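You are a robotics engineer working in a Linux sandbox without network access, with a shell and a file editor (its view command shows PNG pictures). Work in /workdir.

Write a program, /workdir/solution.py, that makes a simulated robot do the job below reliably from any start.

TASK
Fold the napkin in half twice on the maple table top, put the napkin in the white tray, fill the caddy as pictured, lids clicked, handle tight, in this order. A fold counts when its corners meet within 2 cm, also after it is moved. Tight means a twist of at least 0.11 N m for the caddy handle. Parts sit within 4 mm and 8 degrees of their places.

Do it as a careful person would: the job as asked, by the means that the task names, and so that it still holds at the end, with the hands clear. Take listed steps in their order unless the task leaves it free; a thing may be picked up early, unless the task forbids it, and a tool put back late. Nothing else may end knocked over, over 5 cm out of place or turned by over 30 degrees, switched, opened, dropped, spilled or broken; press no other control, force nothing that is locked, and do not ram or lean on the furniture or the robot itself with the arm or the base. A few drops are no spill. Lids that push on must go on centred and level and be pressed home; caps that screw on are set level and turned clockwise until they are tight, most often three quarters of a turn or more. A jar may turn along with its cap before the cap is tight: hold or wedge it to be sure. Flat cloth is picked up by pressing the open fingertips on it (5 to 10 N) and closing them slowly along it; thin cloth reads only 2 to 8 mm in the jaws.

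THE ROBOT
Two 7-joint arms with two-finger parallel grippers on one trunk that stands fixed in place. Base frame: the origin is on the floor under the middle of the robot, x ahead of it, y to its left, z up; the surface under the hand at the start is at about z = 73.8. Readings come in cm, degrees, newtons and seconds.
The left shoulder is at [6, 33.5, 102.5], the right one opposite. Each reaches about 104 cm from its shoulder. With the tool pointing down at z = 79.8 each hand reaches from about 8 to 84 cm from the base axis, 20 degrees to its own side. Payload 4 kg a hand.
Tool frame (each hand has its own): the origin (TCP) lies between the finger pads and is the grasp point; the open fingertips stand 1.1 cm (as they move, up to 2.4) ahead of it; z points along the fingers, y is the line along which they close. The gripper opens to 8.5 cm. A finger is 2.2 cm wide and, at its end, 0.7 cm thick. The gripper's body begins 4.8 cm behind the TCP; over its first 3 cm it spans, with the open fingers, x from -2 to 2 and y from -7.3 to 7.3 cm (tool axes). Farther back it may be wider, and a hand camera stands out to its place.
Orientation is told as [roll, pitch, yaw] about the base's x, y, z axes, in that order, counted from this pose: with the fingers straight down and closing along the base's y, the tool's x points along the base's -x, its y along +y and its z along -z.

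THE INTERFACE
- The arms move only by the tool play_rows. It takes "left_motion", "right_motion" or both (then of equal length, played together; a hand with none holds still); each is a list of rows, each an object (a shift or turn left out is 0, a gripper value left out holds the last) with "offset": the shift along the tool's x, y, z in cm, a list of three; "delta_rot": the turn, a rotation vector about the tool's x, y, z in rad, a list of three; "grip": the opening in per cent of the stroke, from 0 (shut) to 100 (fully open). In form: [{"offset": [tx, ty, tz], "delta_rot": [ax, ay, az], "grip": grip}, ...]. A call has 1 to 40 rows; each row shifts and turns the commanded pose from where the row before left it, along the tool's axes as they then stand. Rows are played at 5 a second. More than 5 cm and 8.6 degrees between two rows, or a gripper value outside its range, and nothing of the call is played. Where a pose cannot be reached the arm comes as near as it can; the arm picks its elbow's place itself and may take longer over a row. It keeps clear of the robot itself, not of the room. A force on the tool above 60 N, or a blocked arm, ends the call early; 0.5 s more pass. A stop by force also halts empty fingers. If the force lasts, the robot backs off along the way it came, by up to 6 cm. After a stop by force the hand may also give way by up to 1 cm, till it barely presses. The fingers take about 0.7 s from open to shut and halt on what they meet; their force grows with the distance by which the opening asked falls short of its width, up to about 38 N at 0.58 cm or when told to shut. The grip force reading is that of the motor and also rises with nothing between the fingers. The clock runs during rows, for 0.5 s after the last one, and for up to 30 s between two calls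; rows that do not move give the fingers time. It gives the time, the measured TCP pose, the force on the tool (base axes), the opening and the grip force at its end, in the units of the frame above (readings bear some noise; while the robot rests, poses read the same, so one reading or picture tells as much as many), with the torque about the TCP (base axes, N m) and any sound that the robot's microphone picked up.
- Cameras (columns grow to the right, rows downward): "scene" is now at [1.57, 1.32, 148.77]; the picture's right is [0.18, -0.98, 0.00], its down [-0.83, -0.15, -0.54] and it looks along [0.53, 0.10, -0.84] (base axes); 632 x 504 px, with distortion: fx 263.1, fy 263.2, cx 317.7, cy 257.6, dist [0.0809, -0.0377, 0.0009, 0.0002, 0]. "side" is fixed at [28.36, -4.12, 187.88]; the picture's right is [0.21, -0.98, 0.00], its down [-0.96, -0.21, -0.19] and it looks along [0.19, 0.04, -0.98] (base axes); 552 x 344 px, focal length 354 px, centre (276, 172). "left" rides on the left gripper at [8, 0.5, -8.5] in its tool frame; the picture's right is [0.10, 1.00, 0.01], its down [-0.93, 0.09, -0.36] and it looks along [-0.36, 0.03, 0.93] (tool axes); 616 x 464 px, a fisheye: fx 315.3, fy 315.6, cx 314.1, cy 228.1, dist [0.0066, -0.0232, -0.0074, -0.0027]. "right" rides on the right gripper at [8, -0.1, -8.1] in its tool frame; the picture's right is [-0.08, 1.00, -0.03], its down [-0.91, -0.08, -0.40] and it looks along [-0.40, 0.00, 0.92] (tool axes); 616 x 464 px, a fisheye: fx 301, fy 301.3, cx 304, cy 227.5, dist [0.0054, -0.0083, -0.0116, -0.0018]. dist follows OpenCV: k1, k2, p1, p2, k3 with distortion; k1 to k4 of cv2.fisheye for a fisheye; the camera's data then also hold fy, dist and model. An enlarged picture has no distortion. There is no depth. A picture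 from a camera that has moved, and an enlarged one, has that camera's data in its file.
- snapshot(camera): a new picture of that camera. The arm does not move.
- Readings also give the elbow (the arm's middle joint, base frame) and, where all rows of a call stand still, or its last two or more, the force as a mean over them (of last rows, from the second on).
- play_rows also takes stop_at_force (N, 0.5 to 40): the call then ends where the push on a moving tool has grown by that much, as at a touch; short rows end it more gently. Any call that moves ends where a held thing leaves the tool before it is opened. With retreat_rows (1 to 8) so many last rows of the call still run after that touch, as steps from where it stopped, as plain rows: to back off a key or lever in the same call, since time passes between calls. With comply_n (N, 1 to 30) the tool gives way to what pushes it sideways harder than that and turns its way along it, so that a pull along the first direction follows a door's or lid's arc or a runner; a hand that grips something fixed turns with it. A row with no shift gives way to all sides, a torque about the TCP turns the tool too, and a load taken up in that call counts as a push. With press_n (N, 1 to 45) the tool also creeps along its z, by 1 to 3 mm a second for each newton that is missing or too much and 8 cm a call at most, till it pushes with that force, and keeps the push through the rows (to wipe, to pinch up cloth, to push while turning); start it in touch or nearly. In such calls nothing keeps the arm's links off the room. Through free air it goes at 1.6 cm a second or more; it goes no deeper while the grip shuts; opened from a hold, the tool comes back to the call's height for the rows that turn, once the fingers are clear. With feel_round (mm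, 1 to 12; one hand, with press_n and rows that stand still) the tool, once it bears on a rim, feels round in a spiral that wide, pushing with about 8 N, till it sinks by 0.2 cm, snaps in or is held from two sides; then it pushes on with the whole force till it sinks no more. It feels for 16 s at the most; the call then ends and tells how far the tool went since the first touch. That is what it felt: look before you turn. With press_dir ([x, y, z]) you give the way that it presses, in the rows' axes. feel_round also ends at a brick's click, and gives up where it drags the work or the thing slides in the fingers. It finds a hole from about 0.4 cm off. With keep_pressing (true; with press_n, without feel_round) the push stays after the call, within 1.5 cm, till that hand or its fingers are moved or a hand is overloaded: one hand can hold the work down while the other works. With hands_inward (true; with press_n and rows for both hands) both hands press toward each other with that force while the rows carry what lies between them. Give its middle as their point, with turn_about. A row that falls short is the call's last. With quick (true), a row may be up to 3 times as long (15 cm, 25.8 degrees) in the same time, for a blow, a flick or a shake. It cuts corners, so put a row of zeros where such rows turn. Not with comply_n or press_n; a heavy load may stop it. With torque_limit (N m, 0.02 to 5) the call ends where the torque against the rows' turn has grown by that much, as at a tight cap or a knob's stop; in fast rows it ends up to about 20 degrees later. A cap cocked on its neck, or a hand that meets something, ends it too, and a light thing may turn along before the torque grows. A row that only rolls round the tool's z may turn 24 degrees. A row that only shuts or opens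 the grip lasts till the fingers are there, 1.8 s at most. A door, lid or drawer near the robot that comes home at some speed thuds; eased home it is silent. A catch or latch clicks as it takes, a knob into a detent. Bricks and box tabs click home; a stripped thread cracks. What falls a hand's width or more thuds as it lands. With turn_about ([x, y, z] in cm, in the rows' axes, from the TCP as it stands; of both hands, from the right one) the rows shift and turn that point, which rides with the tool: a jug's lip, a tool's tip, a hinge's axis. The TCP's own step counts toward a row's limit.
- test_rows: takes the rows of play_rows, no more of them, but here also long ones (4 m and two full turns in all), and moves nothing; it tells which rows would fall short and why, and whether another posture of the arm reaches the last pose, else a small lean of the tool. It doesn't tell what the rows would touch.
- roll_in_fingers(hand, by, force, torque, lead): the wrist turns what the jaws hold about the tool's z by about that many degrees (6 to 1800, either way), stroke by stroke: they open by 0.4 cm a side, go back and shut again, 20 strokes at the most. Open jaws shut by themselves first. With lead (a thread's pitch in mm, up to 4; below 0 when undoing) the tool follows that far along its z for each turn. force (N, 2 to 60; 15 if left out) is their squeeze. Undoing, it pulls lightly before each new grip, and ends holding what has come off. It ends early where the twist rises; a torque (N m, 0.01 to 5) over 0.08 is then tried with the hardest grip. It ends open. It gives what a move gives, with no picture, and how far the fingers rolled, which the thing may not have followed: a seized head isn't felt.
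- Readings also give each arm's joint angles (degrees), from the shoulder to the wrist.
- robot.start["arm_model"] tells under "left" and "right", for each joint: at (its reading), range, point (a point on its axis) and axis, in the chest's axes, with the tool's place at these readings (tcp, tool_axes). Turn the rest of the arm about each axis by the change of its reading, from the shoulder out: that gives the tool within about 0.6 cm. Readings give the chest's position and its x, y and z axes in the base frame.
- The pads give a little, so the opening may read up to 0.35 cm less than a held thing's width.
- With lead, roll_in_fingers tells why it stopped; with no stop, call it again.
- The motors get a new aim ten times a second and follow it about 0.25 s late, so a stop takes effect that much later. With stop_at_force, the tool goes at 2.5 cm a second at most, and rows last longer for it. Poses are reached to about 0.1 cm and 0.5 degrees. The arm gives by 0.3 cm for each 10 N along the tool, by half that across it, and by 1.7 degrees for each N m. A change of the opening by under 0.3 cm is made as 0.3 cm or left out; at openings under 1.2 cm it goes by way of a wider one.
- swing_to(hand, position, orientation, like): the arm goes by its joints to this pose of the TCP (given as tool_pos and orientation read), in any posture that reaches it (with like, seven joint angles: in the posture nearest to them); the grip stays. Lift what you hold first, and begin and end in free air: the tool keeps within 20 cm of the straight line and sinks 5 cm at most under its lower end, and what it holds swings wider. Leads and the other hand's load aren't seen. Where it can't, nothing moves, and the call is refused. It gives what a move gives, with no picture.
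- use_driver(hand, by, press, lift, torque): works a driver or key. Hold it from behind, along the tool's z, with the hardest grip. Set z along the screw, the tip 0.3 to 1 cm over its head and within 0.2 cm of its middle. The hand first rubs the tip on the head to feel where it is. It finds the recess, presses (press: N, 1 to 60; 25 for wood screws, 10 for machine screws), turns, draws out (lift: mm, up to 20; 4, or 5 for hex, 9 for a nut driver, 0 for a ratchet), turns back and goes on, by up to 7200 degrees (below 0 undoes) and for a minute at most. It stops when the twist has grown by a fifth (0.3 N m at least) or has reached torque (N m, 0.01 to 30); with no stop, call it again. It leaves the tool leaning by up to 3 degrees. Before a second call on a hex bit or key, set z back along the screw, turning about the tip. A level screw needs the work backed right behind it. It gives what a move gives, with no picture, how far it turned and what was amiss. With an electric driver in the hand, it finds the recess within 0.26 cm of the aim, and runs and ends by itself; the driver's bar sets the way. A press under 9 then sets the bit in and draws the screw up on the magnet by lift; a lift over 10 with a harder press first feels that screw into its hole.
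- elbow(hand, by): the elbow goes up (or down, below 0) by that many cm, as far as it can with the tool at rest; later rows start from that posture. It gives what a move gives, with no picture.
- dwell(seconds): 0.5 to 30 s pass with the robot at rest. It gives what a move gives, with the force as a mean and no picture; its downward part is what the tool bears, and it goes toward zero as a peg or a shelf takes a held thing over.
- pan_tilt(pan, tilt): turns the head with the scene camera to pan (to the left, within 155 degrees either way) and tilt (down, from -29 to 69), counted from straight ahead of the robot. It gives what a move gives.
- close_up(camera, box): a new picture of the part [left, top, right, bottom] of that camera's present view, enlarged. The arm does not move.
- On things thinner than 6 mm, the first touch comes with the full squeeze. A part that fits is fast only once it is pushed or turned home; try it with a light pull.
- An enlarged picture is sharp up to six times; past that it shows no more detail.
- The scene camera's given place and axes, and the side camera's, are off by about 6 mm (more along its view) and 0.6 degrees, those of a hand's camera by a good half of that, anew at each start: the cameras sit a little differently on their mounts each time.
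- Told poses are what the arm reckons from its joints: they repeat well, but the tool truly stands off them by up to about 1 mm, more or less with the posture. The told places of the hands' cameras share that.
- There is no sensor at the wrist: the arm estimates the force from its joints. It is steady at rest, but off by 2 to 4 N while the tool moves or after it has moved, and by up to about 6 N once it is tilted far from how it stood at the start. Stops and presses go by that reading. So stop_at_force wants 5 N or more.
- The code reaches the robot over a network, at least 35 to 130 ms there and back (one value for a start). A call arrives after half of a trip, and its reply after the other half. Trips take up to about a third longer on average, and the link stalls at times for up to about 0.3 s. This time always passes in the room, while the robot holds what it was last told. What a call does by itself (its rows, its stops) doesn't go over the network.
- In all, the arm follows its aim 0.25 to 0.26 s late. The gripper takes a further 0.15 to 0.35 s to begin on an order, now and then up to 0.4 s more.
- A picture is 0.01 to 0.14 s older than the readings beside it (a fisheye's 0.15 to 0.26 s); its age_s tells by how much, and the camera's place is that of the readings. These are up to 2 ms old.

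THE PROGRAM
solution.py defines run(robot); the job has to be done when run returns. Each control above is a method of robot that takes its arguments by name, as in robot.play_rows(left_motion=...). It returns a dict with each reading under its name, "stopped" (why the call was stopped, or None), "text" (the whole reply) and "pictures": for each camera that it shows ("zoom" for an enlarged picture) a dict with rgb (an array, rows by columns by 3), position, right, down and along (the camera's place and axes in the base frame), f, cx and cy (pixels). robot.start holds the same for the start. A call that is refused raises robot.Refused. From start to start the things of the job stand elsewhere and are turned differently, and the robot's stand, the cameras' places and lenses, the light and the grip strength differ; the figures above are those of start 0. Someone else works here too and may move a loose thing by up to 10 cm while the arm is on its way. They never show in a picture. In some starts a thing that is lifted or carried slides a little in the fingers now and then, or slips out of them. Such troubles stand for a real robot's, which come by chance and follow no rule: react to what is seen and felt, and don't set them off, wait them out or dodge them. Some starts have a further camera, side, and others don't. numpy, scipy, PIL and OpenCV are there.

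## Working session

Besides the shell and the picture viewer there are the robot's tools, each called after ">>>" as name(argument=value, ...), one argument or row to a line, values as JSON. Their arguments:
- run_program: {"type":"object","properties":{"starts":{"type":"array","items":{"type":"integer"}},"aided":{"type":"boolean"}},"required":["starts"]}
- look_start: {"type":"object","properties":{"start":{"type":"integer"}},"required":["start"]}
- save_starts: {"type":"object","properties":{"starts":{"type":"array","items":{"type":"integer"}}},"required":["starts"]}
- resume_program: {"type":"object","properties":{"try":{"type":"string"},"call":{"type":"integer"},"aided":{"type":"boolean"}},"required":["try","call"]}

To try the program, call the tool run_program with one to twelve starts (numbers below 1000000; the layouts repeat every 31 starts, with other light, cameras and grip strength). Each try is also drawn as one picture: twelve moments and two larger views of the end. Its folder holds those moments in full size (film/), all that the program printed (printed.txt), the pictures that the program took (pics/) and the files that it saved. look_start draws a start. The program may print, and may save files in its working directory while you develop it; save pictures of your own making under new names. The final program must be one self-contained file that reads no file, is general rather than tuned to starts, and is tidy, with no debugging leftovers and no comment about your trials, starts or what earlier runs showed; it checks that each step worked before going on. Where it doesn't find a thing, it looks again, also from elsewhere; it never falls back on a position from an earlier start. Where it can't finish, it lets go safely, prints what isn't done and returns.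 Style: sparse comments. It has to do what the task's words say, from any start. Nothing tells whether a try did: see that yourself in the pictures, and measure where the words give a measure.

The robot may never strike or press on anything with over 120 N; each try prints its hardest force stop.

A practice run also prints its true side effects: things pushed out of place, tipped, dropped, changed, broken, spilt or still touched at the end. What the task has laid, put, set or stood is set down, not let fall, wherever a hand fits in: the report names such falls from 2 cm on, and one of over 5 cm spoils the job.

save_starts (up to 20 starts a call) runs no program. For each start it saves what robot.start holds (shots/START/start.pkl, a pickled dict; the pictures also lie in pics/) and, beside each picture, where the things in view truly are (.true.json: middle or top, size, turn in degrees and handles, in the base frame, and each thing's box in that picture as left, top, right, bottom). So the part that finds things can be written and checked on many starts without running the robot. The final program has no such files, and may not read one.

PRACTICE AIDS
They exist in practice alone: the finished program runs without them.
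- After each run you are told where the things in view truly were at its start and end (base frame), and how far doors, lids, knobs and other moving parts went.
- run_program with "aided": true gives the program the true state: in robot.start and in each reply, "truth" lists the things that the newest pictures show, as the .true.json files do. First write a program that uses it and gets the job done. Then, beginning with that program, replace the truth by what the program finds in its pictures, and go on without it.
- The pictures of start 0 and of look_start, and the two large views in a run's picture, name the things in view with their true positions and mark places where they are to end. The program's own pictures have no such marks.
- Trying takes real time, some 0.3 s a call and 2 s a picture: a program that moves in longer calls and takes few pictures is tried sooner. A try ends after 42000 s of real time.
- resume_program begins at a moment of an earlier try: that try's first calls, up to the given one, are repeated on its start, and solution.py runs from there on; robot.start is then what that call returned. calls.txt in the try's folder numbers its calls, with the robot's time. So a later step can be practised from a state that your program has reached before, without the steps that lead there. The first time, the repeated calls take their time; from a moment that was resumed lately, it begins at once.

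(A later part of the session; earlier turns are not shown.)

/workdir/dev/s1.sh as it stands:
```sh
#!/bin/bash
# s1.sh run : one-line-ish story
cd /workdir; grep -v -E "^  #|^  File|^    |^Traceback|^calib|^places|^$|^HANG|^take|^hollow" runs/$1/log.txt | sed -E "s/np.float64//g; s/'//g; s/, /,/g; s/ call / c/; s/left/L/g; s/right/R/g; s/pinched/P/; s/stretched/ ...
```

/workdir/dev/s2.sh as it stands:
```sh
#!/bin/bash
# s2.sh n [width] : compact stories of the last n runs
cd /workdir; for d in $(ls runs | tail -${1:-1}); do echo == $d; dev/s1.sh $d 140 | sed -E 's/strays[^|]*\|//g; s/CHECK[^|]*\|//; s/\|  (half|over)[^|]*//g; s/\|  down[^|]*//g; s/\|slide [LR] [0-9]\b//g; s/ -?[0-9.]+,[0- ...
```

>>> run_program(
  starts=[3,10,14,17],
  aided=true,
)

```text
start 3: the program ran to its end; ended at 815 s after 389 calls; force stops 0; side effects: none; picture: runs/113_start3/film.png
truly, at the start (base frame, cm): napkin middle [58.1, 0.8, 75.1], its own corners [[53.9, 13.7, 74.1], [52.5, 1.8, 73.2], [67.8, -8.3, 73.2], [54.8, 3.0, 77.9]], 24% lying open; maple table top top [60.5, 39.5, 73.1], turned -84.0 degrees; tray top [45.6, 26.8, 73.5], turned -98.0 degrees; sprinkle caddy middle [62.2, -24.9, 74.9], turned -109.0 degrees; pink sprinkle shaker middle [52.4, -41.8, 76.1], turned 84.0 degrees; blue sprinkle shaker middle [38.2, -26.3, 76.1], turned -55.0 degrees; yellow sprinkle shaker middle [57.4, -40.4, 76.1], turned 12.0 degrees; purple sprinkle shaker middle [42.0, -17.4, 76.1], turned 0.0 degrees; pink shaker lid middle [48.3, -31.7, 73.8], turned 136.0 degrees; blue shaker lid middle [45.0, -25.3, 73.8], turned 21.0 degrees; yellow shaker lid middle [43.3, -40.2, 73.8], turned -39.0 degrees; purple shaker lid middle [48.6, -19.1, 73.8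], turned -50.0 degrees; caddy handle middle [69.2, -36.0, 74.5], turned 47.0 degrees; white tray middle [45.6, 26.8, 74.1], turned -98.0 degrees; caddy leaflet middle [81.6, -6.2, 86.4], turned -86.0 degrees; blue pack middle [51.2, 44.2, 74.2], turned -21.0 degrees
truly, at the end (base frame, cm): napkin middle [34.8, -8.9, 72.6], its own corners [[32.4, -25.0, 68.4], [28.5, 6.6, 70.0], [27.8, 6.5, 69.9], [31.7, -24.9, 68.5]], 42% lying open; maple table top top [60.5, 39.5, 73.1], turned -84.0 degrees; tray top [45.6, 26.8, 73.5], turned -98.0 degrees; sprinkle caddy middle [62.2, -24.9, 74.9], turned -109.0 degrees; pink sprinkle shaker middle [52.4, -41.8, 76.1], turned 84.0 degrees; blue sprinkle shaker middle [61.3, -35.6, 76.1], turned -40.0 degrees; yellow sprinkle shaker middle [57.4, -40.4, 76.1], turned 12.0 degrees; purple sprinkle shaker middle [55.0, -34.3, 76.1], turned 36.0 degrees; pink shaker lid middle [48.3, -31.7, 73.8], turned 136.0 degrees; blue shaker lid middle [40.4, -29.9, 73.8], turned 15.0 degrees; yellow shaker lid middle [43.3, -40.2, 73.8], turned -39.0 degrees; purple shaker lid middle [48.3, -38.0, 73.8], turned -74.0 degrees; caddy handle middle [69.2, -36.0, 74.5], turned 47.0 degrees; white pack middle [32.5, 51.8, 74.2], turned -96.0 degrees; pink pack middle [36.6, 57.9, 74.2], turned -82.0 degrees; brown pack middle [49.0, 59.3, 74.2], turned -86.0 degrees

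start 10: the program ran to its end; ended at 814 s after 379 calls; force stops 0; side effects: none; picture: runs/113_start10/film.png
truly, at the start (base frame, cm): napkin middle [68.8, -8.8, 75.2], its own corners [[61.9, 1.9, 75.1], [64.6, -6.7, 73.2], [78.7, -19.7, 73.2], [65.1, -6.8, 75.2]], 23% lying open; maple table top top [83.1, 25.6, 73.2], turned -96.0 degrees; tray top [60.8, 21.1, 73.6], turned -92.0 degrees; sprinkle caddy middle [69.2, -35.9, 75.0], turned -104.0 degrees; pink sprinkle shaker middle [61.4, -45.9, 76.2], turned -124.0 degrees; blue sprinkle shaker middle [56.6, -35.7, 76.2], turned 127.0 degrees; yellow sprinkle shaker middle [75.1, -51.6, 76.2], turned 141.0 degrees; purple sprinkle shaker middle [54.7, -18.9, 76.2], turned 3.0 degrees; pink shaker lid middle [59.6, -29.8, 73.9], turned -126.0 degrees; blue shaker lid middle [47.3, -36.3, 73.9], turned 156.0 degrees; yellow shaker lid middle [44.3, -48.3, 73.9], turned -97.0 degrees; purple shaker lid middle [56.1, -50.3, 73.9], turned 48.0 degrees; caddy handle middle [66.8, -53.4, 74.6], turned -138.0 degrees; white tray middle [60.8, 21.1, 74.2], turned -92.0 degrees
truly, at the end (base frame, cm): napkin middle [62.4, -9.8, 73.3], its own corners [[45.2, -24.5, 73.2], [48.5, 7.3, 73.2], [74.5, 5.2, 73.9], [70.8, -26.2, 73.3]], 90% lying open; maple table top top [83.1, 25.6, 73.2], turned -96.0 degrees; tray top [60.8, 21.1, 73.6], turned -92.0 degrees; sprinkle caddy middle [69.2, -35.9, 75.0], turned -104.0 degrees; pink sprinkle shaker middle [61.4, -45.9, 76.2], turned -124.0 degrees; blue sprinkle shaker middle [56.6, -35.7, 76.2], turned 127.0 degrees; yellow sprinkle shaker middle [75.1, -51.6, 76.2], turned 141.0 degrees; purple sprinkle shaker middle [50.7, -44.0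, 76.2], turned -36.0 degrees; pink shaker lid middle [56.9, -41.8, 73.9], turned -172.0 degrees; blue shaker lid middle [47.3, -36.3, 73.9], turned 156.0 degrees; yellow shaker lid middle [44.3, -48.3, 73.9], turned -97.0 degrees; purple shaker lid middle [56.1, -50.3, 73.9], turned 48.0 degrees; caddy handle middle [66.8, -53.4, 74.6], turned -138.0 degrees; white pack middle [58.4, 43.1, 74.2], turned -96.0 degrees; pink pack middle [63.8, 48.8, 74.2], turned -94.0 degrees
truly, parts that move: pink pretzel box left front ear turns from 90 (shut) to 0 (open) degrees: -0 at the start, -0 to -0 on the way, -0 at the end

start 14: the program ran to its end; ended at 801 s after 383 calls; force stops 0; side effects: none; picture: runs/113_start14/film.png
truly, at the start (base frame, cm): napkin middle [66.9, -11.5, 75.4], its own corners [[63.3, 0.6, 73.9], [60.5, -7.8, 73.6], [77.6, -22.3, 73.1], [62.7, -8.1, 75.9]], 23% lying open; maple table top top [85.1, 27.9, 73.1], turned -97.0 degrees; tray top [80.6, 12.8, 73.5], turned -103.0 degrees; sprinkle caddy middle [72.2, -33.7, 74.9], turned -34.0 degrees; pink sprinkle shaker middle [71.6, -48.4, 76.1], turned 104.0 degrees; blue sprinkle shaker middle [57.8, -39.7, 76.1], turned 136.0 degrees; yellow sprinkle shaker middle [60.1, -14.9, 76.1], turned -113.0 degrees; purple sprinkle shaker middle [77.6, -47.3, 76.1], turned -99.0 degrees; pink shaker lid middle [49.5, -18.4, 73.8], turned -92.0 degrees; blue shaker lid middle [46.3, -45.8, 73.8], turned -87.0 degrees; yellow shaker lid middle [53.9, -48.9, 73.8], turned -75.0 degrees; purple shaker lid middle [45.6, -33.1, 73.8], turned -54.0 degrees; caddy handle middle [62.3, -47.5, 74.5], turned -121.0 degrees; white tray middle [80.6, 12.8, 74.1], turned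 -103.0 degrees
truly, at the end (base frame, cm): napkin middle [53.6, -5.3, 73.2], its own corners [[45.6, 9.5, 71.0], [47.0, -21.4, 73.2], [46.7, -21.5, 73.1], [45.9, 9.6, 70.6]], 51% lying open; maple table top top [85.1, 27.9, 73.1], turned -97.0 degrees; tray top [80.6, 12.8, 73.5], turned -103.0 degrees; sprinkle caddy middle [72.2, -33.7, 74.9], turned -34.0 degrees; pink sprinkle shaker middle [71.6, -48.4, 76.1], turned 104.0 degrees; blue sprinkle shaker middle [57.8, -39.7, 76.1], turned 136.0 degrees; yellow sprinkle shaker middle [50.4, -39.2, 76.1], turned -130.0 degrees; purple sprinkle shaker middle [77.6, -47.3, 76.1], turned -99.0 degrees; pink shaker lid middle [53.2, -32.5, 73.8], turned -49.0 degrees; blue shaker lid middle [46.3, -45.8, 73.8], turned -87.0 degrees; yellow shaker lid middle [53.9, -48.9, 73.8], turned -75.0 degrees; purple shaker lid middle [45.6, -33.1, 73.8], turned -54.0 degrees; caddy handle middle [62.3, -47.5, 74.5], turned -121.0 degrees; pink pack middle [66.0, 51.3, 74.1], turned -95.0 degrees

start 17: the program ran to its end; ended at 835 s after 388 calls; force stops 0; side effects: none; picture: runs/113_start17/film.png
truly, at the start (base frame, cm): napkin middle [57.1, 2.0, 76.0], its own corners [[47.2, 8.8, 75.3], [51.8, 3.3, 74.3], [69.9, -3.5, 74.9], [53.5, 3.7, 75.6]], 24% lying open; maple table top top [67.6, 37.4, 74.3], turned -90.0 degrees; tray top [53.9, 24.6, 74.7], turned -81.0 degrees; sprinkle caddy middle [62.5, -21.9, 76.1], turned 179.0 degrees; pink sprinkle shaker middle [43.7, -6.3, 77.3], turned -77.0 degrees; blue sprinkle shaker middle [50.3, -26.5, 77.3], turned -151.0 degrees; yellow sprinkle shaker middle [36.4, -38.7, 77.3], turned -73.0 degrees; purple sprinkle shaker middle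 [47.3, -12.1, 77.3], turned -29.0 degrees; pink shaker lid middle [44.8, -36.2, 75.0], turned -97.0 degrees; blue shaker lid middle [55.1, -37.4, 75.0], turned -106.0 degrees; yellow shaker lid middle [61.0, -34.9, 75.0], turned -29.0 degrees; purple shaker lid middle [43.2, -25.1, 75.0], turned -111.0 degrees; caddy handle middle [70.9, -40.4, 75.7], turned 50.0 degrees; white tray middle [53.9, 24.6, 75.3], turned -81.0 degrees
truly, at the end (base frame, cm): napkin middle [51.8, -6.9, 75.0], its own corners [[42.1, -4.4, 74.3], [32.0, -13.9, 74.3], [50.6, -0.6, 74.3], [64.9, -2.3, 75.7]], 45% lying open; maple table top top [67.6, 37.4, 74.3], turned -90.0 degrees; tray top [53.9, 24.6, 74.7], turned -81.0 degrees; sprinkle caddy middle [63.5, -22.2, 76.1], turned 179.0 degrees; pink sprinkle shaker middle [50.6, -33.0, 77.3], turned -108.0 degrees; blue sprinkle shaker middle [50.3, -26.5, 77.3], turned -151.0 degrees; yellow sprinkle shaker middle [49.6, -39.9, 77.3], turned -73.0 degrees; purple sprinkle shaker middle [63.5, -40.1, 77.3], turned -59.0 degrees; pink shaker lid middle [44.8, -36.2, 75.0], turned -97.0 degrees; blue shaker lid middle [55.1, -37.4, 75.0], turned -106.0 degrees; yellow shaker lid middle [61.0, -34.9, 75.0], turned -29.0 degrees; purple shaker lid middle [67.6, -34.1, 75.0], turned -161.0 degrees; caddy handle middle [70.9, -40.4, 75.7], turned 50.0 degrees; white pack middle [43.9, 49.2, 75.3], turned -53.0 degrees; pink pack middle [46.0, 58.4, 75.3], turned -88.0 degrees; pink pretzel box left front ear middle [43.5, 72.4, 74.4], turned to -0.0 degrees (shut 90.0, open 0.0)
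truly, parts that move: pink pretzel box left front ear turns from 90 (shut) to 0 (open) degrees: -0 at the start, -0 to -0 on the way, -0 at the end
```

```bash
cd /workdir && dev/s2.sh 4 3000
```

```text
== 113_start10
N0 0.23|place Turner L 58 45|place Tower L 52 129|lane 46.163791469261604|P 3 R,32.4,40.7,0.72|N1 0.34|N2 0.34|N3 0.27|P 15 L,8.4,42.0,0.65|str 41.0/1.0|N4 0.3|P 0 R,11.5,44.4,0.4|str 30.3/1.5|N5 0.78|N6 0.79|N7 0.87|P 19 L,6.1,60.6,0.56,R,6.3,30.6,0.2|str 31.2/0.8|N8 0.83|lengths 26.46 26.48 span 31.2 side 16.18 -15.81|place Turner L 58 21|N9 0.8|N10 0.41 near 3.1 3.1 3. 3. spread 32.4|fold at 12.91 12.63 12.78 13.16 11.62|N11 0.75|N12 0.41 near 4.5 4.5 4.4 4.4 spread 32.5|fold at 11.95 11.55 11.62 11.7 11.9 | opened -1.0,58.3,-4.4 -1.8,58.1,-3.1 -1.3,26.7,-4.1 -0.8,26.7,-4.6 g 4.03 4.03 c154|N13 0.49 near 2.5 2.5 0.8 0.8 spread 30.5|packet -4.0,57.5,-0.1,26.4 31.36 16.56 529.9 0.73|N14 0.5 near 2.4 2.4 0.7 0.7 spread 30.4|packet -4.0,57.0,2.1,26.3 31.29 16.85 533.66 0.72|N15 0.5 near 1.8 1.8 0.8 0.8 spread 30.2|packet -3.2,57.0,2.1,26.3 31.17 16.93 533.36 0.66| beneath -0.4,57.4,2.0 -0.2,57.6,1.7 2.8,27.1,0.1 2.0,27.0,-0.0 g 6.05 6.05 c181| taken -1.1,55.0,0.8: 0.0,57.6,1.4 0.1,57.9,1.4 2.8,27.1,0.1 2.0,27.0,-0.0 g 0.13 6.05 c183|pull 0.5|N16 0.47 near 1.3 1.3 0.8 0.8 spread 31.6|arc 15 -9.0,24.0,-25.0,-3.0|N17 0.27 near 0.6 0.6 0.7 0.7 spread 2.9|packet 0.9,42.4,2.5,26.1 16.36 17.87 292.25 0.78|P 1 R,7.8,32.8,0.4|N18 0.47|N19 0.36|N20 0.43|P 1 R,8.1,40.1,0.85|N21 0.35|P 47 L,3.3,37.4,0.29|carried R,0.0,0,L,1.7,2|str 31.3/3.1|N22 0.78|N23 0.77|N24 0.82|P 1 R,31.6,33.4,0.52|N25 0.36|N26 0.29|P 18 L,6.0,39.4,0.68|str 35.8/2.4|N27 0.3|P 16 L,17.1,49.6,0.16|str 27.8/1.8|N28 0.65|N29 0.65|N30 0.68|P 4 R,6.3,59.0,0.65|N31 0.36|N32 0.34|P 16 L,4.2,50.6,0.59|str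 40.8/1.7|N33 0.34|P 3 R,10.3,44.1,0.2|str 30.5/2.6|N34 0.79|N35 0.8|N36 0.9|NAPKIN FAILED the napkin does not lie folded in the tray|
== 113_start14
N0 0.23|place Turner L 62 43|place Tower L 46 158|lane 43.519941353051124|P 1 R,29.8,35.0,0.6|N1 0.37|N2 0.36|P 18 L,2.5,40.9,0.76|str 40.9/1.0|N3 0.36|P 3 R,9.3,42.3,0.36|str 29.5/0.6|N4 0.8|N5 0.8|N6 0.84|P 21 L,6.2,57.6,0.52,R,6.1,27.4,0.69|str 31.6/1.9|N7 0.82|N8 0.88|P 21 L,8.0,60.2,0.64,R,7.3,29.8,0.56|str 31.3/1.2|N9 0.85|lengths 26.35 26.4 span 31.3 side 15.89 -16.29|place Turner L 62 19|N10 0.77|N11 0.43 near 3.1 3.1 3.1 3.1 spread 32.7|fold at 12.67 12.8 12.89 12.95 13.04|N12 0.73|N13 0.41 near 5.1 5.1 4.3 4.3 spread 32.8|fold at 12.5 11.63 11.67 11.6 13.04| opened -1.8,61.2,-3.3 -1.0,61.2,-4.7 -1.0,29.2,-4.5 -1.7,29.7,-3.2 g 4.0 3.96 c171|N14 0.51 near 1.5 1.5 1.3 1.3 spread 31.1|packet -4.4,60.2,2.2,29.1 31.83 17.04 549.38 0.81|N15 0.51 near 1.3 1.3 1.3 1.3 spread 31.2|packet -3.0,60.4,2.3,28.9 31.98 16.9 548.82 0.81| beneath -0.2,61.3,0.3 -0.4,60.0,2.0 2.4,29.3,0.1 3.5,30.0,0.2 g 6.01 6.01 c191| taken -1.1,58.3,0.9: -0.1,61.2,0.7 -0.1,59.7,2.1 2.4,29.3,0.1 3.5,30.0,0.2 g 0.0 6.01 c193|PRINT 197 the fingers did not catch the overhanging corners; looking again|N16 0.51 near 1.7 1.7 1.3 1.3 spread 31.9|packet -1.7,61.3,2.1,29.1 32.4 16.83 546.79 0.84|place Turner L 62 19|N17 0.51 near 1.7 1.7 1.2 1.2 spread 32.2|packet -3.1,61.1,2.4,28.8 32.73 16.84 551.36 0.84| beneath -1.0,60.2,2.7 -1.5,59.9,2.8 2.6,29.2,0.1 3.6,29.8,0.2 g 6.03 6.01 c213| taken -1.0,59.0,0.9: -1.3,60.7,1.9 -2.0,60.5,1.8 2.6,29.2,0.1 3.6,29.8,0.2 g 0.2 6.01 c215|pull 0.8|N18 0.49 near 0.7 0.7 1.3 1.3 spread 31.3|arc 14 -19.0,29.0,-26.0,-3.0|N19 0.27 near 1. 1. 1.1 1.1 spread 2.8|packet -0.5,44.3,3.4,27.9 16.87 17.41 291.15 0.75|place Tower L 46 134|N20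 0.27 near 2.1 2.1 1.3 1.3 spread 4.7|packet 5.2,52.6,-6.3,39.1 17.71 16.98 300.6 0.76|P 1 R,3.0,39.1,0.52|N21 0.38|N22 0.3|P 18 L,7.6,44.3,0.64|str 38.1/1.7|N23 0.4|P 0 R,10.1,39.8,0.56|str 29.9/3.2|N24 0.8|N25 0.8|N26 0.88|P 21 L,7.0,59.2,0.48,R,5.8,28.7,0.71|str 31.8/1.2|N27 0.84|lengths 26.29 26.64 span 31.8 side 16.66 -15.57|place Turner L 62 19|N28 0.8|N29 0.41 near 4.4 3.3 3.3 4.4 spread 32.6|fold at 12.46 11.78 11.78 11.67 12.67| opened -1.0,61.8,-4.4 -1.1,30.1,-4.6 -0.4,30.2,-4.7 -0.2,61.9,-4.6 g 4.0 4.0 c327|N30 0.41 near 0.7 0.8 0.8 0.7 spread 31.6|packet -3.5,62.4,-3.6,29.8 32.52 14.87 477.36 0.83|N31 0.46 near 0.8 0.9 0.9 0.8 spread 31.1|packet -3.8,62.3,-3.1,30.0 32.29 15.86 506.23 0.87|N32 0.46 near 0.8 0.9 0.9 0.8 spread 31.1|packet -3.8,62.3,-3.1,30.0 32.29 15.87 506.54 0.87|N33 0.48 near 0.6 0.3 0.3 0.6 spread 31.2|packet -4.4,61.6,-0.2,29.8 32.1 16.41 526.23 0.8 |N34 0.48 near 0.6 0.3 0.3 0.6 spread 31.2|packet -4.4,61.6,-0.2,29.8 32.1 16.39 525.98 0.8 |N35 0.51 near 0.4 0.3 0.3 0.4 spread 31.1|packet -3.9,61.2,2.3,29.6 32.2 16.47 534.46 0.8 |N36 0.51 near 0.5 0.3 0.3 0.5 spread 31.2|packet -3.9,61.2,2.3,29.6 32.2 16.5 535. 0.8|N37 0.51 near 0.5 0.3 0.3 0.5 spread 31.2|packet -3.9,61.2,2.3,29.6 32.2 16.51 535.16 0.8 |NAPKIN FAILED the napkin does not lie folded in the tray|
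== 113_start17
N0 0.24|place Turner R 24 71|place Tower L 36 148|lane 40.213590928111806|P 5 L,34.8,39.9,0.21|N1 0.36|N2 0.33|N3 0.22|P 0 R,9.3,48.3,0.8|str 41.1/2.5|N4 0.2|P 1 R,14.3,37.1,0.65|str 30.6/2.1|N5 0.81|N6 0.81|N7 0.86|P 3 L,6.6,55.6,0.55,R,5.9,25.1,0.65|str 31.3/0.7|N8 0.87|lengths 26.14 26.93 span 31.3 side 17.14 -15.42|place Turner R 24 23|N9 0.82|N10 0.43 near 3. 3. 3.2 3.2 spread 32.5|fold at 12.43 12.54 12.65 12.61 9.87|N11 0.78|N12 0.4 near 4.3 4.3 4.5 4.5 spread 32.5|fold at 11.07 11.5 11.59 11.56 9.87| opened -1.5,25.0,-3.7 -0.5,24.9,-4.6 -0.7,56.9,-4.6 -1.8,56.8,-2.9 g 4.05 3.95 c164|N13 0.5 near 1. 1. 1.4 1.4 spread 31.1|packet 2.1,56.8,-3.7,25.4 31.93 16.8 537.19 0.87|N14 0.51 near 0.9 0.9 1.4 1.4 spread 31.2|packet 2.2,56.8,-3.1,25.4 31.83 16.76 538.85 0.89| beneath -1.1,25.7,2.7 -1.6,26.4,2.5 2.1,56.4,0.5 3.5,56.1,0.4 g 6.04 5.97 c184| taken -1.1,27.4,0.9: -1.2,25.3,1.7 -1.8,25.9,1.5 2.1,56.4,0.5 3.5,56.1,0.4 g 6.04 0.21 c186|pull 0.6|N15 0.48 near 0.9 0.9 1.4 1.4 spread 31.2|arc 13 -27.0,-10.0,-22.0,21.0|N16 0.27 near 0.8 1.1 1.2 0.8 spread 1.8|packet 1.9,56.7,1.7,40.3 16.49 17.71 289.21 0.87|P 2 R,7.6,46.1,0.15|N17 0.41|P 1 L,10.0,51.1,0.61|str 34.0/3.9|N18 0.33|P 3 R,10.6,38.5,0.72|str 24.9/3.2|N19 0.38|P 2 R,7.5,24.5,0.21|str 40.9/0.6|N20 0.26|N21 0.35|P 20 L,16.5,27.0,0.15|carried L,24.0,89|PRINT 279 the arms cannot carry the napkin that way; looking again|N22 0.36|N23 0.36|N24 0.31|N25 0.36|P 61 R,8.4,44.5,0.65|N26 0.48|N27 0.44|P 3 L,3.2,38.3,0.15|str 41.0/2.9|N28 0.42|P 0 R,10.2,37.4,0.65|slipped R|N29 0.52|N30 0.46|N31 0.51|P 19 L,3.3,38.9,0.21|carried L,18.6,90|PRINT 368 the arms cannot carry the napkin that way; looking again|carried L,2.7,80|N32 0.42|N33 0.4|N34 0.45|NAPKIN FAILED the napkin does not lie folded in the tray|
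== 113_start3
N0 0.24|place Turner R 28 56|place Tower L 38 177|lane 43.55011246800605|P 0 R,33.3,37.8,0.2|N1 0.35|N2 0.32|P 0 L,3.5,46.4,0.2|str 40.7/1.6|N3 0.26|P 0 R,12.4,41.6,0.68|str 30.7/2.9|N4 0.82|N5 0.81|N6 0.87|P 3 L,5.7,57.2,0.52,R,6.5,27.1,0.56|str 31.4/1.2|N7 0.85|lengths 26.58 26.54 span 31.4 side 16.41 -15.57|place Turner R 30 21|N8 0.78|N9 0.43 near 3. 3. 3.1 3.1 spread 32.6|fold at 12.51 12.61 12.67 12.73 14.17|N10 0.75|N11 0.4 near 4.5 4.5 4.2 4.2 spread 32.3|fold at 11.43 11.58 11.61 11.63 8.64| opened -1.0,61.3,-4.6 -2.3,60.6,-2.7 -2.0,30.7,-3.3 -1.2,29.9,-4.3 g 4.04 4.04 c154|N12 0.5 near 1.7 1.7 1.6 1.6 spread 30.4|packet 1.3,61.7,-3.7,30.7 31.35 17.07 539.5 0.65|N13 0.5 near 1.8 1.8 1.3 1.3 spread 30.4|packet 2.0,61.7,-3.3,30.8 31.28 16.92 540.72 0.57| beneath 1.9,61.1,0.3 3.4,60.4,0.4 -1.3,31.6,2.5 -1.8,32.2,2.6 g 6.04 6.04 c177| taken -1.1,32.8,0.8: 1.9,61.1,0.3 3.4,60.4,0.4 -1.2,31.2,1.5 -2.2,31.5,1.4 g 6.04 0.2 c179|pull 1.0|N14 0.47 near 1.8 1.8 0.9 0.9 spread 30.3|arc 15 -22.0,-13.0,-24.0,21.0|N15 0.27 near 1.8 1.6 1.5 1.5 spread 3.0|packet 2.7,62.2,1.4,44.7 17.52 17.18 288.94 0.79|place Tower L 38 141|N16 0.27 near 1.9 1.7 1.5 1.5 spread 3.2|packet -3.8,37.7,3.9,21.3 18.08 17.05 293.38 0.74|P 1 R,6.5,29.8,0.16|N17 0.35|P 0 L,5.8,50.5,0.6|str 34.4/3.0|N18 0.39|P 0 R,10.5,38.2,0.12|str 33.2/3.3|N19 0.76|N20 0.77|N21 0.81|P 3 L,5.8,57.1,0.64,R,8.8,26.8,0.52|str 31.4/0.7|N22 0.88|lengths 26.66 26.47 span 31.4 side 15.67 -16.34|place Turner R 30 21|N23 0.82|N24 0.44 near 3.1 3.1 3.4 3.4 spread 32.7|fold at 11.82 11.91 11.99 12.2 8.97| opened -1.9,60.8,-3.2 -1.8,60.8,-3.1 -1.0,29.2,-4.4 -1.2,29.1,-4.2 g 4.0 4.04 c289|N25 0.41 near 0.1 0.1 0.3 0.3 spread 31.8|packet -2.9,61.2,-2.9,28.6 32.6 14.49 470.95 0.91|P 1 R,3.1,34.6,0.36|N26 0.46|N27 0.41|P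 13 L,6.0,36.9,0.2|str 36.1/7.3|N28 0.42|P 0 R,11.2,38.5,0.16|str 31.4/1.9|N29 0.8|N30 0.79|N31 0.83|P 3 L,6.0,56.6,0.2,R,8.1,26.4,0.44|str 31.5/1.8|N32 0.84|lengths 26.36 26.48 span 31.5 side 15.63 -16.49|place Turner R 24 20|N33 0.8|N34 0.42 near 4. 3.5 3.5 4. spread 32.7|fold at 11.59 11.67 11.82 11.93 11.18| opened -0.6,22.7,-4.7 -1.0,54.5,-3.1 -1.7,54.5,-3.2 -1.2,22.8,-4.6 g 4.0 4.04 c382|N35 0.42 near 0.7 0.7 0.7 0.7 spread 31.9|packet -2.7,54.8,-2.8,22.2 32.6 14.13 460.44 0.91|NAPKIN FAILED the napkin does not lie folded in the tray|
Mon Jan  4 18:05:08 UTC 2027
```

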